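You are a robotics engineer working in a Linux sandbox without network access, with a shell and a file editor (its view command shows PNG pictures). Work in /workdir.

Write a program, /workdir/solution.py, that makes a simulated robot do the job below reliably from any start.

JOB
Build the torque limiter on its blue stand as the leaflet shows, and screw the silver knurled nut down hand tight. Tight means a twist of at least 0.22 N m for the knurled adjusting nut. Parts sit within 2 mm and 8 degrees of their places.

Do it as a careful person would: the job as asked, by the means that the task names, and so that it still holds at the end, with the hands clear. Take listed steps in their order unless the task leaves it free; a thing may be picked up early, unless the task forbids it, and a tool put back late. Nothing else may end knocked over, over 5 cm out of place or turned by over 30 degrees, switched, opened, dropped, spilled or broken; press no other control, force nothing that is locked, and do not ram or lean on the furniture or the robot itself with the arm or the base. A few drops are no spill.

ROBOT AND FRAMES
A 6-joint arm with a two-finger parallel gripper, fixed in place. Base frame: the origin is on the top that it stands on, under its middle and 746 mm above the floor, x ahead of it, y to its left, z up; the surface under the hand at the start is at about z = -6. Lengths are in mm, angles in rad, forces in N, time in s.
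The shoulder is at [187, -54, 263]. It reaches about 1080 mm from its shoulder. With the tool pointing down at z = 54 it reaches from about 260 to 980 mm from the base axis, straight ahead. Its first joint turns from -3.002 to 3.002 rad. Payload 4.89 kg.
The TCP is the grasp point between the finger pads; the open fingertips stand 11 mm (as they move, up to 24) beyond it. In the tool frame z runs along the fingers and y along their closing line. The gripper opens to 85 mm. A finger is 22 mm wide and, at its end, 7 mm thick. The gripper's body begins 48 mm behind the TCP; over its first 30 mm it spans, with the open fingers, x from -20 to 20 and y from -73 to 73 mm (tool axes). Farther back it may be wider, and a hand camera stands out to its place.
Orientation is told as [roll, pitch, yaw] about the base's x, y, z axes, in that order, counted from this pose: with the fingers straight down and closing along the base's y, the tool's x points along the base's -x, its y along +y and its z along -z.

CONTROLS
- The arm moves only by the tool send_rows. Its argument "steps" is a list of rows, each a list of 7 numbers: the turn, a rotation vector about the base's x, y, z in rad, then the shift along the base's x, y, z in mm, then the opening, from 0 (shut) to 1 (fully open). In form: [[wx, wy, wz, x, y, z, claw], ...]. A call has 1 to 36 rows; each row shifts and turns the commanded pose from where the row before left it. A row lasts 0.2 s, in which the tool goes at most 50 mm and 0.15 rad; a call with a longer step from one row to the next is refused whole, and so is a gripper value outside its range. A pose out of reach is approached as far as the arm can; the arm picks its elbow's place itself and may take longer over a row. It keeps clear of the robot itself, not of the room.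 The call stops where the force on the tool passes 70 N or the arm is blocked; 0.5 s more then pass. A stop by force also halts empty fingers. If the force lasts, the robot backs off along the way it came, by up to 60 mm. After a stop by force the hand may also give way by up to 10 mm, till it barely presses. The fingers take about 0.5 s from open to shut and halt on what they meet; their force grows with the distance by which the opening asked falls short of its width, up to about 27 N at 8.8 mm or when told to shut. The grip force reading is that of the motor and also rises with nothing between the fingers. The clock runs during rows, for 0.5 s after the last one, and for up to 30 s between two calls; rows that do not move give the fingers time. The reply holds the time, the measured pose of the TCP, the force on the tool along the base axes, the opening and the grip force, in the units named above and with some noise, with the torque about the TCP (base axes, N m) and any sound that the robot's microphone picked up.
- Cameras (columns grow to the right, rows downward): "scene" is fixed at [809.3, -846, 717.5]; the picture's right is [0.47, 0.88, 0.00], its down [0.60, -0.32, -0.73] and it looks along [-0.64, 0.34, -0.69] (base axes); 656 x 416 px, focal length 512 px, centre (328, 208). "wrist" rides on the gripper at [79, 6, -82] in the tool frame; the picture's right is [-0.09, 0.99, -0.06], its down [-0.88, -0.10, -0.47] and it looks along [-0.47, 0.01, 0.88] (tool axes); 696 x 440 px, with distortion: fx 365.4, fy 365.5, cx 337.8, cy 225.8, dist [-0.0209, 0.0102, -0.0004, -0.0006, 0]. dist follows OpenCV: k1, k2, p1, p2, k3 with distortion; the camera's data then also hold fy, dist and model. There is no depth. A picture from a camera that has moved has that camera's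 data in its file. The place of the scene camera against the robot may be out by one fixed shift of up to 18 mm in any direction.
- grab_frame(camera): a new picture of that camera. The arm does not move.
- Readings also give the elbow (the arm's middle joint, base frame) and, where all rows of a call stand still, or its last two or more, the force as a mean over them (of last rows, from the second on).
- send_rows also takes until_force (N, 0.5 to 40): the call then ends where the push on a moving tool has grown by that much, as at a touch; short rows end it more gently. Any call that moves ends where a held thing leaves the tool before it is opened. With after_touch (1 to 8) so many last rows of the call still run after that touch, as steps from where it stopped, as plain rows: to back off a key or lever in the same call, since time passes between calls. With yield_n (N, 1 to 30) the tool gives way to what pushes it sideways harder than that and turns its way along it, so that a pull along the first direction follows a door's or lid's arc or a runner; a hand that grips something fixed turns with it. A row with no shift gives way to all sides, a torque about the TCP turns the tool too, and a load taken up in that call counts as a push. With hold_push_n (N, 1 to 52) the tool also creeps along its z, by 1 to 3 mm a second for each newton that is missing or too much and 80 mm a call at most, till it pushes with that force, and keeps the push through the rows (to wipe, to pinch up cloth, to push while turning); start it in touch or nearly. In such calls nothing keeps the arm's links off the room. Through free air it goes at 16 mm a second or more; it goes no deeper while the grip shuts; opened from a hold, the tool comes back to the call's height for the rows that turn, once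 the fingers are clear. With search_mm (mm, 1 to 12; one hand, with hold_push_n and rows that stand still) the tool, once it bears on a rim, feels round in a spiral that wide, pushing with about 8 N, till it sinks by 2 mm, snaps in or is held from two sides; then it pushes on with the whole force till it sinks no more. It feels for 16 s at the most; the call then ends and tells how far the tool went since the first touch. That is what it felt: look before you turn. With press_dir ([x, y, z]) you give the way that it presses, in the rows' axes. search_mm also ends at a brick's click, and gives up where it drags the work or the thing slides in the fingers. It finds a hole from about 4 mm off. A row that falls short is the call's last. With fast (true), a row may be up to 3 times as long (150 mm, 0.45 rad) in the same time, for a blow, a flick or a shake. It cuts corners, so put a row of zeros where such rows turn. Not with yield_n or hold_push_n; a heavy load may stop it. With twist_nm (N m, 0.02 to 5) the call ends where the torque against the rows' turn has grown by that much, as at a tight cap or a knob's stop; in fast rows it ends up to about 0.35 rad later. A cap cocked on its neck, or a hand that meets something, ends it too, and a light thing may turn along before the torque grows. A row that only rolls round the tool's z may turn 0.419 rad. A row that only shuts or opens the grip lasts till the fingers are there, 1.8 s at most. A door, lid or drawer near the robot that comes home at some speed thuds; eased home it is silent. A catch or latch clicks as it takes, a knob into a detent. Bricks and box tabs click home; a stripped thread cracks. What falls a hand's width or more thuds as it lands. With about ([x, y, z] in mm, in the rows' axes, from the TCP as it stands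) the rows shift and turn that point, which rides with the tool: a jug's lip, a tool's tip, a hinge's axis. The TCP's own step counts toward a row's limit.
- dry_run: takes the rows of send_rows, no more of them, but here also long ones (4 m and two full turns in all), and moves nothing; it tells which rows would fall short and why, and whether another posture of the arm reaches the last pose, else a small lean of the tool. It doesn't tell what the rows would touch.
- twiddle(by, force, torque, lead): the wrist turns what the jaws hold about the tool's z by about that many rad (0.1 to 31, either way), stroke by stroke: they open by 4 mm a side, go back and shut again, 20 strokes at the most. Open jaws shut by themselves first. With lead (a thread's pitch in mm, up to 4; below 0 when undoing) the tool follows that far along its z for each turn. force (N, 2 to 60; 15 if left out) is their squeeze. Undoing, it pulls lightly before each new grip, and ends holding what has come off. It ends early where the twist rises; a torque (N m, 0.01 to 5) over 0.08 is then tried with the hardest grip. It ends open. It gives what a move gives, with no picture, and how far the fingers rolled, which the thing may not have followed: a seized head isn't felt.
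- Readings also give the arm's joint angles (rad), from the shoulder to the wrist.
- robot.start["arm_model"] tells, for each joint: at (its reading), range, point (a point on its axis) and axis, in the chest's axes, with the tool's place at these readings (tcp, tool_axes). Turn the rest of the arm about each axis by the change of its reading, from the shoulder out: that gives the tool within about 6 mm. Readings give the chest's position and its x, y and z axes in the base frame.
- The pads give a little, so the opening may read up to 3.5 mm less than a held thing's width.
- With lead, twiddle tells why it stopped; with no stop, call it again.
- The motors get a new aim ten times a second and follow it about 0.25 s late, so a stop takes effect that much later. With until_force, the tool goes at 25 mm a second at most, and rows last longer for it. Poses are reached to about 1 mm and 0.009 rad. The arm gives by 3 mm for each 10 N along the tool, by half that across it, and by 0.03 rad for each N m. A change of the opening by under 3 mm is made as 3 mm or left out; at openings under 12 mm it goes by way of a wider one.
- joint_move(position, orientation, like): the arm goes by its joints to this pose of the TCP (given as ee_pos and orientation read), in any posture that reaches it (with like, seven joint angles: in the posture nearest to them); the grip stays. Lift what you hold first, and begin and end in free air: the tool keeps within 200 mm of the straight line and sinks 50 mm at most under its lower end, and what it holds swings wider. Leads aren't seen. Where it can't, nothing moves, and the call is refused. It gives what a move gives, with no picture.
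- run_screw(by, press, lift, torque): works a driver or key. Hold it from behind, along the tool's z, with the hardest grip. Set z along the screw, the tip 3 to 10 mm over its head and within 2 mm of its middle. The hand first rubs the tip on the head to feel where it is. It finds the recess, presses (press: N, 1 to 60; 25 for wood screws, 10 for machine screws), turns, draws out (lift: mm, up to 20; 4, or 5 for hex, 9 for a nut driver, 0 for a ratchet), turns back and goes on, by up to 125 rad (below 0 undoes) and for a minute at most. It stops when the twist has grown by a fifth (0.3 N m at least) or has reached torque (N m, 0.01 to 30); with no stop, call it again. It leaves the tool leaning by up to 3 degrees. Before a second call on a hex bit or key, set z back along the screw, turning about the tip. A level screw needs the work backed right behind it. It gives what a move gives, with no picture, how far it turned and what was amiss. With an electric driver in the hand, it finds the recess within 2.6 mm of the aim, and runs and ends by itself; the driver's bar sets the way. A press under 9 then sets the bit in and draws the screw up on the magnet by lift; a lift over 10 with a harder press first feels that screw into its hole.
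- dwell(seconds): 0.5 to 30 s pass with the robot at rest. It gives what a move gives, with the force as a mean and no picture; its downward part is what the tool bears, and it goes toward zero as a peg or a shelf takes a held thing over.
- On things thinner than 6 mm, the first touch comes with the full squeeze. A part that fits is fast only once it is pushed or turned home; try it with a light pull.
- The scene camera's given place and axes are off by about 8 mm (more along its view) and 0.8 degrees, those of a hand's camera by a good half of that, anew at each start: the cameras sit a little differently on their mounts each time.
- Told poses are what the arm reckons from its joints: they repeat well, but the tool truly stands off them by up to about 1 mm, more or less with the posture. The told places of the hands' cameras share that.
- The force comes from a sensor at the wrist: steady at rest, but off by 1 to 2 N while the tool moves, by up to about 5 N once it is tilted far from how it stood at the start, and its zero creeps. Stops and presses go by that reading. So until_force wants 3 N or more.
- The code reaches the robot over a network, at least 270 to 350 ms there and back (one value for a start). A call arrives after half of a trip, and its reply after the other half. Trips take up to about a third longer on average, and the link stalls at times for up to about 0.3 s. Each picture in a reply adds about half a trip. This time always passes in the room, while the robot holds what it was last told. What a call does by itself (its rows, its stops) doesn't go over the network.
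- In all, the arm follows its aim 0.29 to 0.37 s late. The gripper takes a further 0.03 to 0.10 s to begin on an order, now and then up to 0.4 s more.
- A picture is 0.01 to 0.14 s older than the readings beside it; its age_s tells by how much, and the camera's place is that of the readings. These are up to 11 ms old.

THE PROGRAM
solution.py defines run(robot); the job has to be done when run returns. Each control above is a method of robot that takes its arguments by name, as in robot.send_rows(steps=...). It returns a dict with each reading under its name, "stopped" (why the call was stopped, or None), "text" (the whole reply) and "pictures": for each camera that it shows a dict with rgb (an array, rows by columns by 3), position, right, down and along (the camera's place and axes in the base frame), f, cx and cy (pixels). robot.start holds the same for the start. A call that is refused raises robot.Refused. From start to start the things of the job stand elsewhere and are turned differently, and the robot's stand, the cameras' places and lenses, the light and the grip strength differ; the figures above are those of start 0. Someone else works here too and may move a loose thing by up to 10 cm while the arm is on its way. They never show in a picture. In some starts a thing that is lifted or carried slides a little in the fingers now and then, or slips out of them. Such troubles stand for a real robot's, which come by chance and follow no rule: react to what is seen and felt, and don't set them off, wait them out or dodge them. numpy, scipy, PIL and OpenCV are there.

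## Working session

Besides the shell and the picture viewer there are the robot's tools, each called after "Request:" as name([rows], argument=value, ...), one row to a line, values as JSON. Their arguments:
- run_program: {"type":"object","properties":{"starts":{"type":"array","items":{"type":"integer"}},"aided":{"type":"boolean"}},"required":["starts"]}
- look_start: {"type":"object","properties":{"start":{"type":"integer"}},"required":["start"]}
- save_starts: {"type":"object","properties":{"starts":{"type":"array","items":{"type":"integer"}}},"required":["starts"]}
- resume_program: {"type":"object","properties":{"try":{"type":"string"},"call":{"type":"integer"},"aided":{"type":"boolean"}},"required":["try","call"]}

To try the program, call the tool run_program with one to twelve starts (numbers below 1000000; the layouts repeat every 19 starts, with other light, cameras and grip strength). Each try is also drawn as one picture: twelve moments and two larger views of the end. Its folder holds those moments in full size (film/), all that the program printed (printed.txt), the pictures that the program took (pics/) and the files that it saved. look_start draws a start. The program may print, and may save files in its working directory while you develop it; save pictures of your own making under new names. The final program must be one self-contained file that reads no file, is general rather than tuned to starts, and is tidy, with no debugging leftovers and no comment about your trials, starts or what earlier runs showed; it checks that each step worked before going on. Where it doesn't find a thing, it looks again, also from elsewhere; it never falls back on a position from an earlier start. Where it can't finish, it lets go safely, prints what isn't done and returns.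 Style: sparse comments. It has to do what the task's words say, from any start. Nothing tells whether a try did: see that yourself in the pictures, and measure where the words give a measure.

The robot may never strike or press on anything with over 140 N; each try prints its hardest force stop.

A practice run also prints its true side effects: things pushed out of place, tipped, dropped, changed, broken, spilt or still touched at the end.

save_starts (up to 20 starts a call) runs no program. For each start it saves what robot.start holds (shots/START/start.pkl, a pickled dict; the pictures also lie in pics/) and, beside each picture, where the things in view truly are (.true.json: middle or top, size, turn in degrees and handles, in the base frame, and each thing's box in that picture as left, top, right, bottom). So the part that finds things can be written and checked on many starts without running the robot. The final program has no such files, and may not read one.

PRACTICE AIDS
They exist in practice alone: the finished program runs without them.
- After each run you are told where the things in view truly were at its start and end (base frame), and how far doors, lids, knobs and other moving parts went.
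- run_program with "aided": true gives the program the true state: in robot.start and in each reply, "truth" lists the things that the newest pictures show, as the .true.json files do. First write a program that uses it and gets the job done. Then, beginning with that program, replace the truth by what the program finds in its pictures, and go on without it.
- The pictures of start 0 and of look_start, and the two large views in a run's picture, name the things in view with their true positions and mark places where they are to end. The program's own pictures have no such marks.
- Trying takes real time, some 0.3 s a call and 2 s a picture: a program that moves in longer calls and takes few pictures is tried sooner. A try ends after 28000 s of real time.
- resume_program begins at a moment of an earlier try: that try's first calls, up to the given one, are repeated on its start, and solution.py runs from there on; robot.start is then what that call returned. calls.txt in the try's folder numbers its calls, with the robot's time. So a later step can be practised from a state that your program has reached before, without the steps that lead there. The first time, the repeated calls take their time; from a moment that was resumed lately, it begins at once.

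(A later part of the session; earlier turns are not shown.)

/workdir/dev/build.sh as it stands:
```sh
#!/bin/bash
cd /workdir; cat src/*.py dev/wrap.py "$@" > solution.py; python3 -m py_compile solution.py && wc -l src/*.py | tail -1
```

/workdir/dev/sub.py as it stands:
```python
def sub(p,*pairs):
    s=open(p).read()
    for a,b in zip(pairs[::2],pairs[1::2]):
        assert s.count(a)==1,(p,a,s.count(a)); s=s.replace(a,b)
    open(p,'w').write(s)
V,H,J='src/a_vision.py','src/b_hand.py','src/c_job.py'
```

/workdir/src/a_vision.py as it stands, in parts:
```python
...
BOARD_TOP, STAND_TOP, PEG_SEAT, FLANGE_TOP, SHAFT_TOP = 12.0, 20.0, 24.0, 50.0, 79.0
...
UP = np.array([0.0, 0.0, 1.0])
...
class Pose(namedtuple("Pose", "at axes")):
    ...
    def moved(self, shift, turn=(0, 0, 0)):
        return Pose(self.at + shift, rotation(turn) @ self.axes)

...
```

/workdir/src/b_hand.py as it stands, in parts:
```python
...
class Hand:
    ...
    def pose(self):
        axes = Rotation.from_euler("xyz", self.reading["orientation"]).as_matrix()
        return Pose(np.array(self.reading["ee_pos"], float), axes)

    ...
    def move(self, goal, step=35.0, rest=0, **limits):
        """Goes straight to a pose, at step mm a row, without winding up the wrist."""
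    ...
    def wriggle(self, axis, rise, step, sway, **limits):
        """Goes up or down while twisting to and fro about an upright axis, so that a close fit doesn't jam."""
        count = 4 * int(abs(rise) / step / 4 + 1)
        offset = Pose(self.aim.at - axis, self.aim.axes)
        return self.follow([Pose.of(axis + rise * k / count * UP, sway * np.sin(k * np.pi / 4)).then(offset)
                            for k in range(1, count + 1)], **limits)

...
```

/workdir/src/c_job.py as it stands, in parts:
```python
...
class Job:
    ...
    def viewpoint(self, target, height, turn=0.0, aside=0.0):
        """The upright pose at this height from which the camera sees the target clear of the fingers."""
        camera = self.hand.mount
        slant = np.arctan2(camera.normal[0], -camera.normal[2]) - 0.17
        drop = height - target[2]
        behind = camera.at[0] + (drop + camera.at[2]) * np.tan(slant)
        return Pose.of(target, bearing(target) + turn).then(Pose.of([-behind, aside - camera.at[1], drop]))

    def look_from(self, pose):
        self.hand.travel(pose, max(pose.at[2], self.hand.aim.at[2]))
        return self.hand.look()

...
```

```bash
cd /workdir && cat src/b_hand.py
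```

```text
# ---------------------------------------------------------------- the hand

class Setback(Exception):
    """A step went wrong and may be tried again."""


class Trouble(Exception):
    """A step can't be done."""


def tip_length(opening):
    """How far the fingertips stand beyond the TCP."""
    return np.interp(opening, [0, 15, 31, 44.5, 52.3, 60.5, 70.6, 85], [24, 24.2, 23.5, 21.9, 20.6, 18.9, 16.3, 11])


def bearing(point):
    """The hand's yaw that keeps its camera on the robot's side of this point."""
    return np.arctan2(point[1], point[0] - 60)


def reachable(pose):
    """The pose, drawn in or out as far as the arm's reach demands."""
    x, y, z = pose.at + 242 * pose.normal - [60, 0, 263]
    radius, longest = np.hypot(x, y), np.hypot(np.sqrt(812 ** 2 - z * z) + 100, 127)
    return pose.moved((np.clip(radius, 235, longest) - radius) * unit(np.array([x, y, 0])))


def raised(pose, height):
    return reachable(pose.moved(max(height - pose.at[2], 0) * UP))


class Hand:
    """The gripper. In its pose z points away from the fingers, they close along y, the camera is at -x."""

    def __init__(self, robot):
        self.robot = robot
        self.reading = robot.start
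        self.aim = self.pose
        self.opening = 85.0
        self.fix, self.tint = np.zeros(6), None
        self.mount = self.pose.inverse().then(self.look().told)

    @property
    def pose(self):
        axes = Rotation.from_euler("xyz", self.reading["orientation"]).as_matrix()
        return Pose(np.array(self.reading["ee_pos"], float), axes)

    @property
    def tips(self):
        return self.pose.at - tip_length(self.reading["opening"]) * self.pose.normal

    def look(self, camera="wrist"):
        picture = self.robot.grab_frame(camera=camera)["pictures"][camera]
        return View(picture, self.fix, self.tint) if camera == "wrist" else View(picture)

    def own_view(self, view):
        """The same picture with its camera in the hand's axes."""
        own = copy(view)
        own.told = self.mount
        own.correct(self.fix)
        return own

    def send(self, steps, **limits):
        rows = [[*map(float, step), float(np.clip(self.opening / 85, 0, 1))] for step in steps]
        for i in range(0, len(rows), 36):
            self.reading = self.robot.send_rows(steps=rows[i:i + 36], **limits)
            if self.reading["stopped"]:
                break
        stopped = self.reading["stopped"]
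        if stopped and (not limits or "left the tool" in stopped):
            self.aim = self.pose
            raise Setback(stopped)
        return stopped

    def follow(self, path, rest=0, **limits):
        """Runs through the poses, one a row. Tells whether a limit stopped it."""
        path = [self.aim, *path]
        steps = [np.r_[turn_between(a, b), b.at - a.at] for a, b in zip(path, path[1:])]
        stopped = self.send(steps + [np.zeros(6)] * rest, **limits)
        pose, self.aim = self.pose, path[-1]
        if stopped:
            way = unit(path[-1].at - path[0].at)
            nearest = min(path, key=lambda p: np.linalg.norm(np.r_[p.at - pose.at, 50 * turn_between(p, pose)]))
            self.aim = nearest.moved((pose.at - nearest.at) @ way * way)
        miss, twist = pose.at - self.aim.at, turn_between(self.aim, pose)
        if np.linalg.norm(miss) > 4 or np.linalg.norm(twist) > 0.04:
            self.aim = pose
        elif not limits:
            self.aim = self.aim.moved(0.3 * miss, 0.3 * twist)
        return bool(stopped)

    def move(self, goal, step=35.0, rest=0, **limits):
        """Goes straight to a pose, at step mm a row, without winding up the wrist."""
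        start = self.aim
        yaw, end_yaw = (bearing(p.at) + wrap(p.yaw - bearing(p.at)) for p in (start, goal))
        shift, turn, tilt = goal.at - start.at, end_yaw - yaw, goal.lean - start.lean
        count = int(max(np.linalg.norm(shift) / step, (abs(turn) + np.linalg.norm(tilt)) / 0.14)) + 1
        shares = np.arange(1, count + 1) / count
        return self.follow([Pose.of(start.at + k * shift, yaw + k * turn, start.lean + k * tilt) for k in shares],
                           rest, **limits)

    def travel(self, goal, height):
        """Goes to a pose by way of this height at least, in an arc round the robot."""
        start, end = raised(self.aim, height), raised(goal, height)
        if start.at[2] > self.aim.at[2] + 2:
            self.move(start)
        if abs(bearing(end.at) - bearing(start.at)) > 1.2:
            angle = (bearing(start.at) + bearing(end.at)) / 2
            self.move(Pose.of(500 * heading(angle) + end.at[2] * UP, angle))
        if end.at[2] > goal.at[2] + 2:
            self.move(end)
        self.move(reachable(goal), rest=1)

    def unfold(self, toward):
        """Takes the posture with the longest reach, if need be, high up on the way to a free place."""
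        joints, yaw = self.reading["joint angles"], float(bearing(toward))
        if joints[5] < 0 or abs(wrap(joints[0] - bearing(self.pose.at))) > 1:
            place = 470 * heading(yaw) + [60, 0, 420]
            self.travel(Pose.of(place, self.aim.yaw), place[2])
            self.reading = self.robot.joint_move(position=place.tolist(), orientation=[0.0, 0.0, yaw],
                                                 like=[yaw - 0.27, 0.0, 0.0, 1.65, 1.65, 1.57, -0.27])
            self.aim = self.pose

    def venture(self, goal, height):
        """Feels its way to a pose that may not be free, by way of this height. Tells whether it got there."""
        way = [raised(self.aim, height), raised(goal, height), reachable(goal)]
        self.move(way[0])
        for before, pose in zip(way, way[1:]):
            if self.move(pose, until_force=10):
                self.move(before)
                return False
        return True

    def settle(self, goal):
        """Takes out the small sideways error that a move leaves."""
        for _ in range(4):
            miss = (goal.at - self.pose.at) * [1, 1, 0]
            if np.linalg.norm(miss) < 0.4:
                return
            self.move(self.aim.moved(0.7 * miss), until_force=20)
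        if flat_distance(goal.at, self.pose.at) > 3:
            raise Setback("the hand didn't get to its place")

    def approach(self, goal):
        """Goes to a pose along the fingers, feeling its way. Tells how far short of it something stopped them."""
        near = goal.moved(min((self.aim.at - goal.at) @ goal.normal, 22) * goal.normal)
        if not self.move(near, 5, until_force=8):
            self.settle(near)
            self.move(self.aim.moved((goal.at - self.pose.at) @ goal.normal * goal.normal), 2, until_force=5)
        return (self.pose.at - goal.at) @ goal.normal

    def wriggle(self, axis, rise, step, sway, **limits):
        """Goes up or down while twisting to and fro about an upright axis, so that a close fit doesn't jam."""
        count = 4 * int(abs(rise) / step / 4 + 1)
        offset = Pose(self.aim.at - axis, self.aim.axes)
        return self.follow([Pose.of(axis + rise * k / count * UP, sway * np.sin(k * np.pi / 4)).then(offset)
                            for k in range(1, count + 1)], **limits)

    def feel(self, lowest):
        """The height of what lies under the fingertips, read while they press on it; `lowest` if there is nothing."""
        if self.move(self.aim.moved((lowest - self.tips[2]) * UP), 0.9, until_force=5):
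            self.move(self.aim.moved(-2.5 * UP), 1.0, rest=2, until_force=30)
        return self.tips[2]

    def grip(self, opening):
        self.opening = min(opening, 85)
        self.send([np.zeros(6)] * 3)
        return self.reading["opening"]

    def twiddle(self, **arguments):
        self.reading = self.robot.twiddle(**arguments)
        self.aim, self.opening = self.pose, self.reading["opening"]
        return self.reading["stopped"] or ""
```

```bash
cd /workdir && cat src/c_job.py
```

```text
# ---------------------------------------------------------------- the job

Sighting = namedtuple("Sighting", "pose views paper")

# Corners of the camera, the knuckles and the wrist in the hand's axes.
HULL = np.array([[-110, 45, 70], [-110, -45, 70], [-70, 0, 70], [20, 75, 48], [20, -75, 48], [-20, 75, 48],
                 [-20, -75, 48], [0, 45, 10], [0, -45, 10], [55, 0, 130], [60, 0, 240], [-60, 0, 240]], float)
# How far below and above its place a part may feel, in mm.
TOO_LOW, TOO_HIGH = 2.3, 1.3


class Job:
    def __init__(self, robot):
        self.hand = Hand(robot)
        self.scene = self.hand.look("scene")
        self.stand, self.scale = Pose.of(self.hand.pose.at * [1, 1, 0] - 5 * UP), 1.0
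        self.boards = []
        self.lost_at = []
        self.failed_yaws = []

    def on_hub(self, level):
        return self.stand.at + level * self.scale * UP

    @property
    def carry_height(self):
        return self.on_hub(105)[2] + 30

    @property
    def survey_height(self):
        return self.stand.at[2] + 315

    def viewpoint(self, target, height, turn=0.0, aside=0.0):
        """The upright pose at this height from which the camera sees the target clear of the fingers."""
        camera = self.hand.mount
        slant = np.arctan2(camera.normal[0], -camera.normal[2]) - 0.17
        drop = height - target[2]
        behind = camera.at[0] + (drop + camera.at[2]) * np.tan(slant)
        return Pose.of(target, bearing(target) + turn).then(Pose.of([-behind, aside - camera.at[1], drop]))

    def look_from(self, pose):
        self.hand.travel(pose, max(pose.at[2], self.hand.aim.at[2]))
        return self.hand.look()

    def crowding(self, pose, target, paper=None):
        """How far the hand would reach into the bench, the hub or the leaning leaflet, or out of the arm's range."""
        points = pose.at + HULL @ pose.axes.T
        height = points[:, 2] - self.stand.at[2]
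        depths = [20 - height, np.minimum(45 - flat_distance(points, self.stand.at), 90 * self.scale - height)]
        if paper is not None:
            depths.append((points - paper) @ unit((paper - target) * [1, 1, 0]) + 20 - 0.45 * height)
        return max(np.max(depths), 0) + flat_distance(reachable(pose).at, pose.at)

    # ---- the stand

    def stand_guesses(self):
        """Where the stand may be: by the scene camera, then by looking round close to the robot."""
        bench, middle = self.stand.at[2], bearing(self.stand.at)
        yield from stand_candidates(self.hand.look("scene"), bench)[:1]
        for sweep in (0, 0.4, -0.4):
            for turn in (0, 1.5):
                view = self.look_from(self.viewpoint(540 * heading(middle + sweep), self.survey_height + 60, turn))
                yield from stand_candidates(view, bench)[:1]
            yield from stand_candidates(self.hand.look("scene"), bench)[:2]

    def spot_stand(self):
        """Gives a picture of the stand from high up, and its rough pose."""
        hand, bench = self.hand, self.stand.at[2]
        for score, guess in self.stand_guesses():
            hand.unfold(guess.at)
            viewpoint = self.viewpoint(guess.at, self.survey_height)
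            if score < 0.6 and not hand.venture(viewpoint, self.survey_height):
                continue
            view = self.look_from(viewpoint)
            for score, pose in stand_candidates(view, bench)[:1]:
                if score > 0.62:
                    pose, _ = fit_stand(view, pose, self.scale)
                    return view, Pose(view.along_ray(pose.at, bench), pose.axes)
        raise Trouble("the blue stand wasn't found")

    def measure_stand(self):
        """Measures the stand and the hand camera against each other, then the height by touch."""
        hand = self.hand
        hand.opening, hand.fix = 85, np.zeros(6)
        view, guess = self.spot_stand()
        views, yaw = [view], bearing(guess.at)
        for turn, height, ahead in ((0, 215, -20), (1.9, 128, 35), (0, 128, 15), (-1.9, 128, 35)):
            hand.move(reachable(Pose.of(guess.at, yaw + turn).then(Pose.of([ahead, 0, height]))), rest=1)
            views.append(hand.look())
        fix, stand, scale, share = calibrate(views, [fit_stand(view, guess, 1.0)[0] for view in views], hand.mount)
        if share < 0.8:
            raise Setback("the pictures of the stand don't agree")
        top = stand.at + SHAFT_TOP * scale * UP
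        hand.opening = 5
        hand.move(Pose.of(top + 42 * UP, yaw), rest=1)
        hand.settle(stand)
        rise = hand.feel(top[2] - 16) - top[2]
        hand.move(Pose.of(top + 50 * UP, yaw))
        if abs(rise) > 14:
            raise Setback("the shaft wasn't felt where it was seen")
        hand.fix = fix + np.r_[rise * UP @ hand.mount.axes, 0, 0, 0]
        hand.tint = np.median([view.grey for view in views], axis=0)
        self.stand, self.scale = stand.moved(rise * UP), scale
        self.boards = [stand.at + unit(place - stand.at) * min(flat_distance(place, stand.at), 280)
                       for place in board_candidates(self.scene, self.stand)]

    def check_stand(self):
        """Looks at the stand from close by and follows it if it has moved. Gives the picture."""
        guess = self.stand
        for _ in range(3):
            view = self.look_from(self.viewpoint(guess.at + FLANGE_TOP * UP, self.carry_height))
            share, seen = follow_stand(view, guess, self.scale)
            if share > 0.55:
                if flat_distance(seen.at, self.stand.at) > 1.0 or abs(wrap(seen.yaw - self.stand.yaw)) > 0.02:
                    self.stand = seen
                return view
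            _, guess = follow_stand(*self.spot_stand(), self.scale)
        raise Trouble("the stand can't be made out")

    # ---- finding a part

    def inspect(self, ring, guess, sure, far_views):
        """Measures a ring from close by. Gives None if it isn't there."""
        place = guess.at * [1, 1, 0] + self.stand.at * UP
        paper = nearest_leaflet([*far_views, self.scene], place)

        def pair(turn):
            return [self.viewpoint(guess.at, self.carry_height, turn, aside) for aside in (30, -30)]

        def cost(turn):
            sight = np.linspace(guess.at, [pose.then(self.hand.mount).at for pose in pair(turn)], 30)[:12]
            hidden = np.maximum(40 - flat_distance(sight, self.stand.at), 0).mean()
            return max(self.crowding(pose, place, paper) for pose in pair(turn)) + 5 * hidden + 8 * abs(turn)

        viewpoints = pair(min(np.linspace(-2.7, 2.7, 11), key=cost))
        if not sure and not self.hand.venture(viewpoints[0], self.survey_height - 40):
            return None
        views = [self.look_from(pose) for pose in viewpoints]
        merit, pose = fit_lying_ring(views, ring, self.stand, guess.at)
        return Sighting(pose, views, paper) if merit > 0.6 else None

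    def find(self, ring):
        """Searches from above places that are known to be free, two views at a time, so prints don't deceive."""
        self.hand.opening = 85
        places = self.lost_at + self.boards[:1] + [self.stand.at] + self.boards[1:2]
        for (turn, lower), place in product(((0, 40), (1.0, 110), (-1.0, 40), (2.6, 40), (-2.0, 110)), places):
            height = self.survey_height - lower
            views = [self.look_from(self.viewpoint(place, height, turn, aside)) for aside in (45, -45)]
            for merit, guess in ring_guesses(views, ring, self.stand):
                sighting = self.inspect(ring, guess, merit > 0.8, views)
                if sighting:
                    return sighting
        raise Trouble(f"the {ring.name} wasn't found")

    # ---- taking it

    def plan_grasp(self, ring, sighting):
        pose = sighting.pose
        middle = pose.at - ring.height / 2 * pose.normal
        on_peg = pose.tilt < 0.2 and abs(pose.at[2] - ring.height - self.on_hub(PEG_SEAT)[2]) < 2.5
        overhangs = on_peg and ring.name != "bush"
        depth = min(ring.height + (2.5 if overhangs else -0.3), 12) - ring.height / 2
        yaws = bearing(pose.at) + np.arange(-16, 17) * np.pi / TEETH
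        if ring.name == "sprocket":
            yaws += wrap(pose.yaw - yaws, 2 * np.pi / TEETH)
        points, taken = obstacles(sighting.views, middle - depth * UP, self.stand, self.scale)

        def cost(grasp):
            x, y, _ = np.abs((points - middle) @ rotation(grasp.yaw * UP)).T
            under_fingers = (x < 13) & (np.abs(y - ring.outer - 10) < 6)
            turn = abs(wrap(grasp.yaw - bearing(pose.at)))
            failures = sum(abs(wrap(grasp.yaw - yaw, np.pi)) < 0.3 for yaw in self.failed_yaws)
            return (self.crowding(grasp, pose.at, sighting.paper) + 50 * taken[under_fingers].mean() + 15 * failures
                    + 4 * turn + 100 * (turn > 2.85) + 60 * abs(grasp.axes[:, 1] @ pose.normal))

        back = Pose.of((tip_length(ring.width) - depth) * UP)
        return min((Pose.of(middle, yaw, pose.lean / 2).then(back) for yaw in yaws), key=cost)

    def holds(self, ring):
        return self.hand.opening < ring.width - 5 and -7 < self.hand.reading["opening"] - ring.width < 2.5

    def check_hold(self, ring):
        if not self.holds(ring):
            raise Setback("it isn't between the fingers")

    def close_on(self, ring, grasp):
        if self.hand.approach(grasp) > max(2.5, 0.35 * ring.height):
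            raise Setback("something is in the fingers' way")
        self.hand.grip(ring.width - 14)
        self.check_hold(ring)

    def pick(self, ring):
        """Finds the part and lifts it. Gives its pose in the hand."""
        hand = self.hand
        sighting = self.find(ring)
        grasp = self.plan_grasp(ring, sighting)
        hand.opening = ring.width + 10
        hand.travel(grasp.moved(80 * grasp.normal), self.carry_height)
        self.failed_yaws.append(grasp.yaw)
        self.close_on(ring, grasp)
        self.failed_yaws = []
        held = hand.pose.inverse().then(sighting.pose)
        if ring.name == "plate":
            hand.wriggle(sighting.pose.at, 8, 0.26, 0.17)
        hand.move(hand.aim.moved(14 * UP), 3)
        self.check_hold(ring)
        return Pose.of(held.at * [1, 0, 1], held.yaw, held.lean * [0, 1, 0])

    def grasp_on_shaft(self, ring, top, yaw):
        depth = min(ring.height - 0.3, 0.65 * RING_SIZES["nut"][2])
        return Pose.of([*self.stand.at[:2], top + tip_length(ring.width) - depth], yaw)

    def take_off(self, ring, top, turn):
        """Takes a part that is stuck at this height off the shaft again. Gives its pose in the hand."""
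        hand = self.hand
        grasp = self.grasp_on_shaft(ring, top, bearing(self.stand.at) + turn)
        hand.move(hand.aim.moved(6 * UP))
        hand.opening = ring.width + 20
        hand.move(grasp.moved((ring.height + 6) * UP), rest=3)
        self.close_on(ring, grasp)
        held = Pose.of((top - hand.pose.at[2]) * UP)
        if ring.name == "nut":
            hand.twiddle(by=-25, force=30, lead=-THREAD_PITCH * self.scale)
            hand.grip(ring.width - 14)
        hand.wriggle(self.stand.at, self.on_hub(SHAFT_TOP)[2] + ring.height + 6 - top, 0.8, 0.04, until_force=15)
        self.check_hold(ring)
        return held

    # ---- putting it on

    def put_down(self, ring):
        """Lays the held part flat on the end of the stand's foot."""
        hand = self.hand
        yaw = bearing(self.stand.at) + wrap(self.stand.yaw - bearing(self.stand.at), np.pi)
        spot = self.on_hub(STAND_TOP) - (33 * self.scale + ring.outer) * heading(yaw)
        goal = Pose.of(spot + tip_length(ring.width) * UP, yaw)
        hand.travel(goal.moved(80 * UP), self.carry_height)
        hand.move(goal, 3, until_force=10)
        hand.grip(ring.width + 10)

    def carry(self, ring, held):
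        """Brings the part just above the shaft, by how it is seen to sit in the fingers. Gives that pose."""
        hand = self.hand
        views = [self.check_stand()]
        hand.move(Pose.of([*self.stand.at[:2], self.carry_height], bearing(self.stand.at) + 0.3), rest=1)
        views.append(hand.look())
        self.check_hold(ring)
        merit, held = fit_held_ring([hand.own_view(view) for view in views], ring, held)
        yaw = bearing(self.stand.at) + held.yaw
        if ring.name == "plate":
            yaw += wrap(self.stand.yaw - yaw, np.pi)
        above = Pose.of(self.on_hub(SHAFT_TOP) + (ring.height + 3) * UP, yaw).then(held.inverse())
        if merit < 0.4 or held.tilt > 0.6 or self.crowding(above, self.stand.at) > 10:
            self.put_down(ring)
            raise Setback("it sat badly in the fingers and was laid down")
        hand.move(above.moved(12 * UP))
        hand.move(above, 3, until_force=8)
        hand.settle(above)
        return held

    def put_on(self, ring, seat, held):
        """Works the part down the shaft and lets go. Gives the height of its top at that moment."""
        hand = self.hand
        way = self.on_hub(seat)[2] + ring.height - hand.pose.then(held).at[2]
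        sway = {"plate": 0.04, "nut": 0.0}.get(ring.name, 0.14)
        hand.wriggle(self.stand.at, way - 1, 0.7, sway, until_force=9)
        self.check_hold(ring)
        hand.grip(ring.width + 10)
        return hand.pose.then(held).at[2]

    def press_on(self, ring, seat, top):
        """Presses on the part, which is no higher than `top`, on both sides of the shaft. Gives its height."""
        hand = self.hand
        gap = (38 if ring.name == "sprocket" else 28) * self.scale
        above = Pose.of([*self.stand.at[:2], top + 5 + tip_length(gap)], hand.aim.yaw)
        hand.travel(above, above.at[2])
        hand.grip(gap)
        hand.settle(above)
        return hand.feel(self.on_hub(seat)[2] + ring.height - 3.5)

    def screw_down(self, nut, top):
        """Turns the nut till it resists. Tells whether it does."""
        hand = self.hand
        for twist in NUT_TWISTS:
            grasp = self.grasp_on_shaft(nut, top, bearing(self.stand.at))
            hand.move(grasp, until_force=15)
            hand.settle(grasp)
            before = hand.pose.at[2]
            if "torque asked" in hand.twiddle(by=10, force=20, torque=twist, lead=THREAD_PITCH * self.scale):
                return True
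            top = max(top + hand.pose.at[2] - before, self.on_hub(STACK[-1][1])[2] + nut.height)
        return False

    def add(self, ring, seat):
        """Puts one part in its place and makes sure by touch that it is there."""
        hand, home = self.hand, self.on_hub(seat)[2] + ring.height
        self.lost_at, self.failed_yaws, top = [], [], -np.inf
        for attempt in range(10):
            secure = ring.name != "nut"
            try:
                held = self.take_off(ring, top, 0.8 * (-1) ** attempt) if top > home - TOO_LOW else self.pick(ring)
                top = self.put_on(ring, seat, self.carry(ring, held))
                secure = secure or self.screw_down(ring, top)
            except Setback as setback:
                print(f"The {ring.name} has to be taken again: {setback}")
                self.let_go(ring)
                self.lost_at = [hand.tips * [1, 1, 0] + self.stand.at * UP]
                if flat_distance(hand.tips, self.stand.at) > 45:
                    top = -np.inf
                    continue
                self.check_stand()
                top = self.on_hub(SHAFT_TOP)[2] + ring.height + 4
            top = self.press_on(ring, seat, max(top, home))
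            if secure and -TOO_LOW < top - home < TOO_HIGH:
                return
        raise Trouble(f"the {ring.name} couldn't be put in its place")

    def let_go(self, ring):
        low = self.hand.tips[2] < self.on_hub(PEG_SEAT + 8)[2]
        if self.holds(ring) and not low and flat_distance(self.hand.tips, self.stand.at) > 10:
            self.put_down(ring)
        self.hand.grip(max(self.hand.opening, ring.width + 10))

    def withdraw(self):
        self.hand.move(raised(self.hand.aim, self.carry_height + 60))

    def prepare(self):
        for _ in range(4):
            try:
                return self.measure_stand()
            except Setback as setback:
                print(f"The stand has to be measured again: {setback}")
        raise Trouble("the stand couldn't be measured")


def run(robot):
    job, left = Job(robot), list(STACK)
    try:
        job.prepare()
        while left:
            name, seat = left[0]
            job.add(Ring.of(name, job.scale), seat)
            del left[0]
        print("The torque limiter is built and its nut is tight.")
    except (Setback, Trouble, robot.Refused) as trouble:
        print(f"Not finished: {trouble}. Still to be fitted: {', '.join(name for name, _ in left)}.")
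        with suppress(Setback, robot.Refused):
            job.let_go(Ring.of(left[0][0], job.scale))
    with suppress(Setback, robot.Refused):
        job.withdraw()
```

```bash
cd /workdir && python3 - <<'E'
exec(open('dev/sub.py').read())
sub(J,
'''        if ring.name == "plate":
            hand.wriggle(sighting.pose.at, 8, 0.26, 0.17)
''','''        if ring.name == "plate":  # it sits tight on its peg, and a quick pull takes the board along
            hand.move(hand.aim.moved(7 * UP), 0.1)
''',
'def inspect(self, ring, guess, sure, far_views):','def inspect(self, ring, guess, sure, far_views, side):',
'5 * hidden + 8 * abs(turn)','5 * hidden + 8 * abs(turn - side)',
'if merit > 0.6 else None','if merit > 0.55 else None',
'self.inspect(ring, guess, merit > 0.8, views)','self.inspect(ring, guess, merit > 0.8, views, turn)',
'''        for _ in range(3):
            view = self.look_from(self.viewpoint(guess.at + FLANGE_TOP * UP, self.carry_height))''',
'''        for turn in (0, 0, 0.7, -0.7):
            view = self.look_from(self.viewpoint(guess.at + FLANGE_TOP * UP, self.carry_height, turn))''',
'if share > 0.55:','if share > 0.45:')
E
dev/build.sh; sed -n 338,352p src/a_vision.py; cat dev/sum.py; ls runs | tail -5
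```

```text
 1093 total
    return guess.moved(x[:3], x[3] * UP), share


def follow_stand(view, guess, scale):
    """The share that fits and the stand's pose on the bench, by the outline of its foot close to a guess."""
    outline = guess.inverse().place(stand_outline(guess, scale, view, flange=False))
    x, share = fit_edges([view], lambda x: [guess.moved(x * [1, 1, 0], x * UP).place(outline)], [3, 3, 0.05])
    return share, guess.moved(x * [1, 1, 0], x * UP)


def calibrate(views, poses, mount):
    """The hand camera's correction and the stand's pose and scale, from the stand's pose in several views."""
    outlines = [pose.inverse().place(stand_outline(pose, 1.0, view)) for view, pose in zip(views, poses)]

    def unpack(x):
import sys,re,glob
for d in sorted(sum([glob.glob(f'/workdir/runs/{a}*') for a in sys.argv[1:]],[])):
    L=open(d+'/log.txt').read().split('\n'); s=int(d.split('start')[1]); o=[]; cur=''
    num=lambda t:[float(x) for x in re.findall(r'-?\d+\.?\d*',t)]
    for l in L:
        if l.startswith('< calibrate'): o.append('cal'+l[-12:-1].replace(' ',''))
        elif l.startswith('> add'): o.append('| '+l.split()[2][:3])
        elif l.startswith('> inspect'): o.append('i')
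        elif l.startswith('< fit_lying_ring'): m=num(l.split('=')[1])
        elif l.startswith('< find ='): o.append('%.0f'%(100*m[0])+(' T%.0f'%(m[5]**2+m[6]**2)**.5 if m[5] or m[6] else ''))
        elif l.startswith('> carry'): p=num(l[l.index('P('):])
        elif l.startswith('< fit_held_ring'):
            h=num(l.split('=')[1]); o.append('h%.0f'%(100*h[0])+('(%.1f %.1f %.1f p%.0f)'%(h[1]-p[0],h[2],h[3]-p[2],h[6]) if max(abs(h[1]-p[0]),abs(h[3]-p[2]),abs(h[6]))>2 else ''))
        elif l.startswith('< rel put_on'): o.append('L%.1f'%num(l)[0])
        elif l.startswith('< rel press_on'): o.append('E%.1f'%num(l)[0])
        elif l.startswith('> spot_stand') and o: o.append('SPOT')
        elif l.startswith('> work') or l.startswith('> put_down') or l.startswith('> take_off') or l.startswith('> unscrew'): o.append(l.split()[1].upper())
        elif l.startswith('!'):
            t=l.split(' ',2)[2]
            if t!=cur: o.append('!!'+l.split()[1]+':'+re.sub(r'stopped in |the force on the tool |; the comm.*','',t[8:])[:42])
            cur=t; continue
        elif l.startswith('< rel stand'):
            x=num(l)
            if x[0]<.75 or (x[1]**2+x[2]**2)**.5>.7: o.append('S'+str(x))
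        elif ' twid ' in l: o.append('tw'+('!' if 'twist' in l else ''))
        elif 'Traceback' in l: o.append('CRASH')
        elif 'thud' in l: o.append('THUD')
        elif l.startswith('HOOK'): o.append(l)
        elif l.startswith('real time'): o.append('%.0fs'%num(l)[0])
        cur=''
    print(s,'L%d'%(s%19),' '.join(o))
016_start1937
017_start138
018_start131
019_start131
020_start120
```

Request:
run_program(starts=[132,137,152,153,154,155,156,157,158,159,160,161])

```text
start 132: the program ran to its end; ended at 670 s after 261 calls; force stops 0; side effects: none; picture: runs/021_start132/film.png
truly, at the start (base frame, mm): limiter stand middle [69.0, 882.0, 36.0], turned 18.0 degrees; friction lining middle [186.0, 674.0, 23.0], turned -88.0 degrees; bronze centre bush middle [185.0, 584.0, 23.0], turned -73.0 degrees; plate sprocket middle [97.0, 676.0, 24.0], turned 71.0 degrees; friction lining middle [94.0, 585.0, 23.0], turned -83.0 degrees; pressure plate middle [8.0, 677.0, 24.0], turned 125.0 degrees; knurled adjusting nut middle [271.0, 663.0, 5.0], turned -63.0 degrees; lid middle [-160.0, 222.0, 138.0], turned 107.0 degrees; bench oil can middle [-160.0, 222.0, 71.0], turned 107.0 degrees; wooden mallet middle [-57.0, 377.0, 26.0], turned -172.0 degrees
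truly, at the end (base frame, mm): limiter stand middle [-6.0, 860.0, 36.0], turned 19.0 degrees; plate sprocket middle [-6.0, 860.0, 53.0], turned 81.0 degrees; friction lining middle [-6.0, 859.0, 58.0], turned -75.0 degrees; pressure plate middle [-6.0, 860.0, 63.0], turned -162.0 degrees; knurled adjusting nut middle [-6.0, 860.0, 74.0], turned -17.0 degrees; limiter leaflet middle [-183.0, 699.0, 129.0], turned 95.0 degrees; coupling stand middle [76.0, 1059.0, 45.0], turned 94.0 degrees; parts board middle [96.0, 630.0, 10.0], turned 89.0 degrees; coupling leaflet middle [-221.0, 1162.0, 129.0], turned 94.0 degrees; upper coupling hub middle [66.0, 1218.0, 26.0], turned 94.0 degrees; new spider middle [151.0, 1225.0, 17.0], turned 94.0 degrees; scrap tray middle [-59.0, 1254.0, 8.0], turned 94.0 degrees
The stand has to be measured again: the pictures of the stand don't agree
The torque limiter is built and its nut is tight.

start 137: the program ran to its end; ended at 607 s after 235 calls; force stops 0; side effects: none; picture: runs/021_start137/film.png
truly, at the start (base frame, mm): limiter stand middle [434.0, -263.0, 42.0], turned -99.0 degrees; friction lining middle [665.0, -261.0, 28.0], turned -165.0 degrees; bronze centre bush middle [761.0, -270.0, 29.0], turned 158.0 degrees; plate sprocket middle [656.0, -355.0, 29.0], turned -25.0 degrees; friction lining middle [644.0, -452.0, 28.0], turned 0.0 degrees; pressure plate middle [751.0, -365.0, 29.0], turned -144.0 degrees; knurled adjusting nut middle [773.0, -492.0, 21.0], turned -150.0 degrees; coupling stand middle [255.0, -346.0, 50.0], turned -172.0 degrees; limiter leaflet middle [580.0, -619.0, 126.0], turned 176.0 degrees; coupling leaflet middle [111.0, -573.0, 126.0], turned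 175.0 degrees; parts board middle [703.0, -361.0, 14.0], turned 174.0 degrees
truly, at the end (base frame, mm): limiter stand middle [434.0, -262.0, 42.0], turned -99.0 degrees; friction lining middle [434.0, -262.0, 66.0], turned 162.0 degrees; plate sprocket middle [435.0, -262.0, 61.0], turned -39.0 degrees; pressure plate middle [434.0, -262.0, 71.0], turned -99.0 degrees; knurled adjusting nut middle [434.0, -262.0, 83.0], turned 174.0 degrees; coupling stand middle [255.0, -346.0, 50.0], turned -172.0 degrees; parts board middle [703.0, -361.0, 14.0], turned 174.0 degrees; limiter leaflet middle [580.0, -619.0, 126.0], turned 176.0 degrees; upper coupling hub middle [56.0, -281.0, 29.0], turned 174.0 degrees; new spider middle [64.0, -202.0, 19.0], turned 174.0 degrees
The torque limiter is built and its nut is tight.

start 152: the program ran to its end; ended at 658 s after 281 calls; force stops 0; side effects: none; picture: runs/021_start152/film.png
truly, at the start (base frame, mm): limiter stand middle [174.0, -526.0, 34.0], turned -176.0 degrees; friction lining middle [406.0, -602.0, 20.0], turned -40.0 degrees; bronze centre bush middle [471.0, -666.0, 21.0], turned -32.0 degrees; plate sprocket middle [343.0, -666.0, 21.0], turned -45.0 degrees; friction lining middle [406.0, -730.0, 20.0], turned 155.0 degrees; pressure plate middle [279.0, -733.0, 21.0], turned -32.0 degrees; knurled adjusting nut middle [110.0, -666.0, 2.0], turned 91.0 degrees; coupling stand middle [24.0, -415.0, 43.0], turned 138.0 degrees; parts board middle [375.0, -698.0, 7.0], turned 135.0 degrees
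truly, at the end (base frame, mm): limiter stand middle [174.0, -526.0, 34.0], turned -175.0 degrees; friction lining middle [174.0, -526.0, 56.0], turned -59.0 degrees; plate sprocket middle [173.0, -526.0, 51.0], turned -64.0 degrees; pressure plate middle [174.0, -526.0, 61.0], turned 4.0 degrees; knurled adjusting nut middle [174.0, -526.0, 72.0], turned 87.0 degrees; coupling stand middle [24.0, -415.0, 43.0], turned 138.0 degrees; parts board middle [375.0, -698.0, 7.0], turned 135.0 degrees; limiter leaflet middle [82.0, -859.0, 128.0], turned 137.0 degrees; upper coupling hub middle [-92.0, -307.0, 24.0], turned 138.0 degrees; new spider middle [-34.0, -243.0, 14.0], turned 138.0 degrees; parts board middle [-97.0, -244.0, 4.0], turned 138.0 degrees
The nut has to be taken again: it isn't between the fingers
The torque limiter is built and its nut is tight.

start 153: the program ran to its end; ended at 857 s after 400 calls; force stops 0; side effects: none; picture: runs/021_start153/film.png
truly, at the start (base frame, mm): limiter stand middle [548.0, -229.0, 38.0], turned -133.0 degrees; friction lining middle [724.0, -195.0, 24.0], turned -15.0 degrees; bronze centre bush middle [820.0, -188.0, 25.0], turned -4.0 degrees; plate sprocket middle [731.0, -291.0, 25.0], turned -177.0 degrees; friction lining middle [826.0, -283.0, 24.0], turned 25.0 degrees; pressure plate middle [739.0, -388.0, 25.0], turned 53.0 degrees; knurled adjusting nut middle [863.0, -425.0, 18.0], turned 145.0 degrees; coupling stand middle [388.0, -332.0, 47.0], turned 136.0 degrees; upper coupling hub middle [193.0, -307.0, 25.0], turned 176.0 degrees; limiter leaflet middle [673.0, -603.0, 136.0], turned 176.0 degrees; new spider middle [200.0, -217.0, 18.0], turned 176.0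 degrees
truly, at the end (base frame, mm): limiter stand middle [548.0, -229.0, 38.0], turned -133.0 degrees; plate sprocket middle [549.0, -229.0, 57.0], turned 175.0 degrees; friction lining middle [548.0, -229.0, 62.0], turned 14.0 degrees; pressure plate middle [548.0, -229.0, 68.0], turned 47.0 degrees; knurled adjusting nut middle [867.0, -435.0, 13.0], turned 148.0 degrees; parts board middle [779.0, -288.0, 11.0], turned -176.0 degrees; limiter leaflet middle [673.0, -603.0, 136.0], turned 176.0 degrees; wooden mallet middle [992.0, -543.0, 25.0], turned -96.0 degrees
The nut has to be taken again: stopped in row 3: the held thing left the tool; the commanded pose is now the measured one
The nut has to be taken again: the hand didn't get to its place
The nut has to be taken again: the hand didn't get to its place
The nut has to be taken again: the hand didn't get to its place
The nut has to be taken again: the hand didn't get to its place
The nut has to be taken again: the hand didn't get to its place
The nut has to be taken again: the hand didn't get to its place
The nut has to be taken again: the hand didn't get to its place
The nut has to be taken again: the hand didn't get to its place
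The nut has to be taken again: the hand didn't get to its place
Not finished: the nut couldn't be put in its place. Still to be fitted: nut.

start 154: the program ran to its end; ended at 615 s after 253 calls; force stops 0; side effects: none; picture: runs/021_start154/film.png
truly, at the start (base frame, mm): limiter stand middle [722.0, -442.0, 34.0], turned 37.0 degrees; friction lining middle [632.0, -297.0, 20.0], turned 173.0 degrees; bronze centre bush middle [451.0, -394.0, 21.0], turned 136.0 degrees; plate sprocket middle [580.0, -370.0, 22.0], turned -19.0 degrees; friction lining middle [505.0, -317.0, 20.0], turned 128.0 degrees; pressure plate middle [528.0, -448.0, 22.0], turned -29.0 degrees; knurled adjusting nut middle [502.0, -516.0, 2.0], turned -49.0 degrees; parts board middle [543.0, -344.0, 8.0], turned -35.0 degrees; limiter leaflet middle [780.0, -145.0, 132.0], turned -33.0 degrees
truly, at the end (base frame, mm): limiter stand middle [722.0, -442.0, 34.0], turned 37.0 degrees; friction lining middle [722.0, -442.0, 58.0], turned 174.0 degrees; plate sprocket middle [722.0, -441.0, 52.0], turned -13.0 degrees; pressure plate middle [722.0, -442.0, 63.0], turned 37.0 degrees; knurled adjusting nut middle [722.0, -442.0, 74.0], turned -57.0 degrees; parts board middle [543.0, -343.0, 8.0], turned -35.0 degrees; coupling stand middle [868.0, -599.0, 43.0], turned 6.0 degrees; limiter leaflet middle [780.0, -145.0, 132.0], turned -33.0 degrees; new spider middle [1005.0, -733.0, 13.0], turned -33.0 degrees
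The torque limiter is built and its nut is tight.

start 155: the program ran to its end; ended at 592 s after 238 calls; force stops 0; side effects: none; picture: runs/021_start155/film.png
truly, at the start (base frame, mm): limiter stand middle [113.0, 828.0, 38.0], turned -129.0 degrees; friction lining middle [-41.0, 611.0, 24.0], turned 89.0 degrees; bronze centre bush middle [148.0, 519.0, 24.0], turned -91.0 degrees; plate sprocket middle [51.0, 612.0, 25.0], turned -113.0 degrees; friction lining middle [53.0, 517.0, 24.0], turned -107.0 degrees; pressure plate middle [147.0, 614.0, 25.0], turned 125.0 degrees; knurled adjusting nut middle [232.0, 578.0, 5.0], turned -161.0 degrees; parts board middle [53.0, 565.0, 10.0], turned 91.0 degrees
truly, at the end (base frame, mm): limiter stand middle [113.0, 827.0, 38.0], turned -129.0 degrees; friction lining middle [113.0, 827.0, 61.0], turned 77.0 degrees; plate sprocket middle [113.0, 827.0, 56.0], turned -107.0 degrees; pressure plate middle [113.0, 828.0, 67.0], turned 50.0 degrees; knurled adjusting nut middle [113.0, 827.0, 78.0], turned 24.0 degrees; coupling stand middle [-10.0, 1004.0, 46.0], turned 66.0 degrees; parts board middle [52.0, 565.0, 10.0], turned 91.0 degrees; limiter leaflet middle [-225.0, 642.0, 122.0], turned 95.0 degrees
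The torque limiter is built and its nut is tight.

start 156: the program ran to its end; ended at 649 s after 259 calls; force stops 0; side effects: none; picture: runs/021_start156/film.png
truly, at the start (base frame, mm): limiter stand middle [434.0, -263.0, 42.0], turned -99.0 degrees; friction lining middle [665.0, -261.0, 28.0], turned -165.0 degrees; bronze centre bush middle [761.0, -270.0, 29.0], turned 158.0 degrees; plate sprocket middle [656.0, -355.0, 29.0], turned -25.0 degrees; friction lining middle [644.0, -452.0, 28.0], turned 0.0 degrees; pressure plate middle [751.0, -365.0, 29.0], turned -144.0 degrees; knurled adjusting nut middle [773.0, -492.0, 21.0], turned -150.0 degrees; coupling stand middle [255.0, -346.0, 50.0], turned -172.0 degrees; coupling leaflet middle [111.0, -573.0, 126.0], turned 175.0 degrees; upper coupling hub middle [56.0, -281.0, 29.0], turned 174.0 degrees; scrap tray middle [45.0, -399.0, 13.0], turned 175.0 degrees
truly, at the end (base frame, mm): limiter stand middle [434.0, -263.0, 42.0], turned -99.0 degrees; friction lining middle [434.0, -263.0, 66.0], turned 174.0 degrees; plate sprocket middle [435.0, -263.0, 61.0], turned -26.0 degrees; pressure plate middle [434.0, -263.0, 71.0], turned -99.0 degrees; knurled adjusting nut middle [434.0, -263.0, 83.0], turned 177.0 degrees; coupling stand middle [255.0, -346.0, 50.0], turned -172.0 degrees; parts board middle [703.0, -360.0, 14.0], turned 174.0 degrees; limiter leaflet middle [580.0, -619.0, 126.0], turned 176.0 degrees; upper coupling hub middle [56.0, -281.0, 29.0], turned 174.0 degrees
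The torque limiter is built and its nut is tight.

start 157: the program ran to its end; ended at 641 s after 254 calls; force stops 0; side effects: none; picture: runs/021_start157/film.png
truly, at the start (base frame, mm): limiter stand middle [871.0, -79.0, 33.0], turned -160.0 degrees; friction lining middle [710.0, 31.0, 20.0], turned 179.0 degrees; bronze centre bush middle [619.0, -135.0, 21.0], turned -164.0 degrees; plate sprocket middle [708.0, -55.0, 21.0], turned 167.0 degrees; friction lining middle [623.0, -51.0, 20.0], turned -170.0 degrees; pressure plate middle [703.0, -139.0, 21.0], turned 21.0 degrees; knurled adjusting nut middle [893.0, -190.0, 3.0], turned -145.0 degrees; lid middle [211.0, 236.0, 153.0], turned 39.0 degrees; wooden mallet middle [466.0, 164.0, 24.0], turned 78.0 degrees; bench oil can middle [211.0, 236.0, 79.0], turned 39.0 degrees; limiter leaflet middle [764.0, 195.0, 120.0], turned -8.0 degrees
truly, at the end (base frame, mm): limiter stand middle [892.0, -6.0, 33.0], turned -154.0 degrees; friction lining middle [892.0, -7.0, 54.0], turned 174.0 degrees; plate sprocket middle [892.0, -7.0, 49.0], turned 159.0 degrees; pressure plate middle [892.0, -6.0, 58.0], turned 25.0 degrees; knurled adjusting nut middle [892.0, -6.0, 69.0], turned 32.0 degrees; limiter leaflet middle [764.0, 195.0, 120.0], turned -8.0 degrees; coupling stand middle [1071.0, -107.0, 47.0], turned -17.0 degrees; parts board middle [665.0, -53.0, 9.0], turned -3.0 degrees; coupling leaflet middle [1245.0, 154.0, 120.0], turned -5.0 degrees; upper coupling hub middle [1258.0, -142.0, 24.0], turned -5.0 degrees
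The stand has to be measured again: the pictures of the stand don't agree
The torque limiter is built and its nut is tight.

start 158: the program ran to its end; ended at 629 s after 255 calls; force stops 0; side effects: none; picture: runs/021_start158/film.png
truly, at the start (base frame, mm): limiter stand middle [618.0, -668.0, 40.0], turned 24.0 degrees; friction lining middle [568.0, -528.0, 26.0], turned -86.0 degrees; bronze centre bush middle [359.0, -523.0, 27.0], turned -78.0 degrees; plate sprocket middle [483.0, -567.0, 27.0], turned 119.0 degrees; friction lining middle [399.0, -606.0, 26.0], turned 123.0 degrees; pressure plate middle [444.0, -483.0, 27.0], turned 163.0 degrees; knurled adjusting nut middle [646.0, -532.0, 8.0], turned 145.0 degrees
truly, at the end (base frame, mm): limiter stand middle [618.0, -668.0, 40.0], turned 24.0 degrees; friction lining middle [619.0, -668.0, 63.0], turned -90.0 degrees; plate sprocket middle [618.0, -668.0, 58.0], turned 110.0 degrees; pressure plate middle [619.0, -668.0, 68.0], turned -156.0 degrees; knurled adjusting nut middle [618.0, -668.0, 80.0], turned -77.0 degrees; coupling stand middle [774.0, -818.0, 50.0], turned -49.0 degrees; parts board middle [462.0, -524.0, 13.0], turned -64.0 degrees; limiter leaflet middle [737.0, -405.0, 129.0], turned -44.0 degrees
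The bush has to be taken again: stopped in row 6: the held thing left the tool; the commanded pose is now the measured one
The sprocket has to be taken again: stopped in row 3: the held thing left the tool; the commanded pose is now the measured one
The torque limiter is built and its nut is tight.

start 159: the program ran to its end; ended at 604 s after 242 calls; force stops 0; side effects: none; picture: runs/021_start159/film.png
truly, at the start (base frame, mm): limiter stand middle [226.0, 462.0, 35.0], turned -113.0 degrees; friction lining middle [164.0, 634.0, 22.0], turned 75.0 degrees; bronze centre bush middle [181.0, 719.0, 23.0], turned -116.0 degrees; plate sprocket middle [251.0, 618.0, 23.0], turned 64.0 degrees; friction lining middle [267.0, 704.0, 22.0], turned -97.0 degrees; pressure plate middle [338.0, 604.0, 23.0], turned 86.0 degrees; knurled adjusting nut middle [242.0, 817.0, 5.0], turned -43.0 degrees; limiter leaflet middle [533.0, 603.0, 132.0], turned -93.0 degrees; coupling stand middle [276.0, 273.0, 47.0], turned -81.0 degrees; parts board middle [259.0, 661.0, 10.0], turned -100.0 degrees; coupling leaflet middle [585.0, 117.0, 132.0], turned -87.0 degrees
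truly, at the end (base frame, mm): limiter stand middle [225.0, 461.0, 35.0], turned -113.0 degrees; friction lining middle [226.0, 460.0, 57.0], turned 64.0 degrees; plate sprocket middle [226.0, 461.0, 52.0], turned 72.0 degrees; pressure plate middle [226.0, 461.0, 62.0], turned 67.0 degrees; knurled adjusting nut middle [225.0, 461.0, 73.0], turned -95.0 degrees; coupling stand middle [276.0, 273.0, 47.0], turned -81.0 degrees; parts board middle [259.0, 661.0, 10.0], turned -100.0 degrees; limiter leaflet middle [533.0, 603.0, 132.0], turned -93.0 degrees; upper coupling hub middle [278.0, 101.0, 28.0], turned -89.0 degrees; new spider middle [193.0, 99.0, 17.0], turned -89.0 degrees; parts board middle [236.0, 55.0, 7.0], turned -89.0 degrees
The torque limiter is built and its nut is tight.

start 160: the program ran to its end; ended at 678 s after 279 calls; force stops 0; side effects: none; picture: runs/021_start160/film.png
truly, at the start (base frame, mm): limiter stand middle [641.0, -550.0, 32.0], turned 37.0 degrees; friction lining middle [373.0, -602.0, 18.0], turned -50.0 degrees; bronze centre bush middle [315.0, -531.0, 19.0], turned 125.0 degrees; plate sprocket middle [444.0, -546.0, 19.0], turned -66.0 degrees; friction lining middle [516.0, -486.0, 18.0], turned -57.0 degrees; pressure plate middle [386.0, -474.0, 19.0], turned -25.0 degrees; knurled adjusting nut middle [350.0, -386.0, 0.0], turned -135.0 degrees; wooden mallet middle [441.0, -164.0, 21.0], turned 93.0 degrees; bench oil can middle [251.0, 90.0, 78.0], turned 9.0 degrees; limiter leaflet middle [724.0, -257.0, 115.0], turned -37.0 degrees
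truly, at the end (base frame, mm): limiter stand middle [641.0, -550.0, 32.0], turned 37.0 degrees; plate sprocket middle [640.0, -550.0, 50.0], turned -69.0 degrees; friction lining middle [640.0, -550.0, 55.0], turned -65.0 degrees; pressure plate middle [641.0, -550.0, 60.0], turned 37.0 degrees; knurled adjusting nut middle [641.0, -550.0, 71.0], turned 158.0 degrees; coupling stand middle [812.0, -622.0, 42.0], turned -42.0 degrees; parts board middle [414.0, -509.0, 6.0], turned -51.0 degrees; limiter leaflet middle [724.0, -257.0, 115.0], turned -37.0 degrees; upper coupling hub middle [899.0, -771.0, 21.0], turned -38.0 degrees; new spider middle [845.0, -839.0, 12.0], turned -38.0 degrees; coupling leaflet middle [1052.0, -522.0, 115.0], turned -38.0 degrees; parts board middle [908.0, -833.0, 2.0], turned -38.0 degrees; scrap tray middle [1010.0, -704.0, 4.0], turned -38.0 degrees
The torque limiter is built and its nut is tight.

start 161: the program ran to its end; ended at 628 s after 245 calls; force stops 0; side effects: none; picture: runs/021_start161/film.png
truly, at the start (base frame, mm): limiter stand middle [137.0, 867.0, 33.0], turned -140.0 degrees; friction lining middle [228.0, 662.0, 20.0], turned -86.0 degrees; bronze centre bush middle [218.0, 573.0, 21.0], turned 81.0 degrees; plate sprocket middle [140.0, 674.0, 21.0], turned -93.0 degrees; friction lining middle [52.0, 685.0, 20.0], turned -83.0 degrees; pressure plate middle [128.0, 584.0, 21.0], turned 128.0 degrees; knurled adjusting nut middle [319.0, 648.0, 2.0], turned 33.0 degrees; parts board middle [134.0, 628.0, 7.0], turned 83.0 degrees; wooden mallet middle [-84.0, 458.0, 26.0], turned -178.0 degrees
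truly, at the end (base frame, mm): limiter stand middle [100.0, 855.0, 33.0], turned -141.0 degrees; plate sprocket middle [100.0, 855.0, 51.0], turned -98.0 degrees; friction lining middle [100.0, 855.0, 56.0], turned -87.0 degrees; pressure plate middle [100.0, 855.0, 61.0], turned -142.0 degrees; knurled adjusting nut middle [100.0, 855.0, 72.0], turned -29.0 degrees; limiter leaflet middle [-114.0, 758.0, 132.0], turned 82.0 degrees; coupling stand middle [212.0, 1030.0, 45.0], turned 122.0 degrees; parts board middle [133.0, 628.0, 7.0], turned 83.0 degrees; upper coupling hub middle [248.0, 1196.0, 23.0], turned 69.0 degrees; coupling leaflet middle [-53.0, 1224.0, 132.0], turned 82.0 degrees; new spider middle [331.0, 1164.0, 15.0], turned 69.0 degrees
The stand has to be measured again: the pictures of the stand don't agree
The torque limiter is built and its nut is tight.
```

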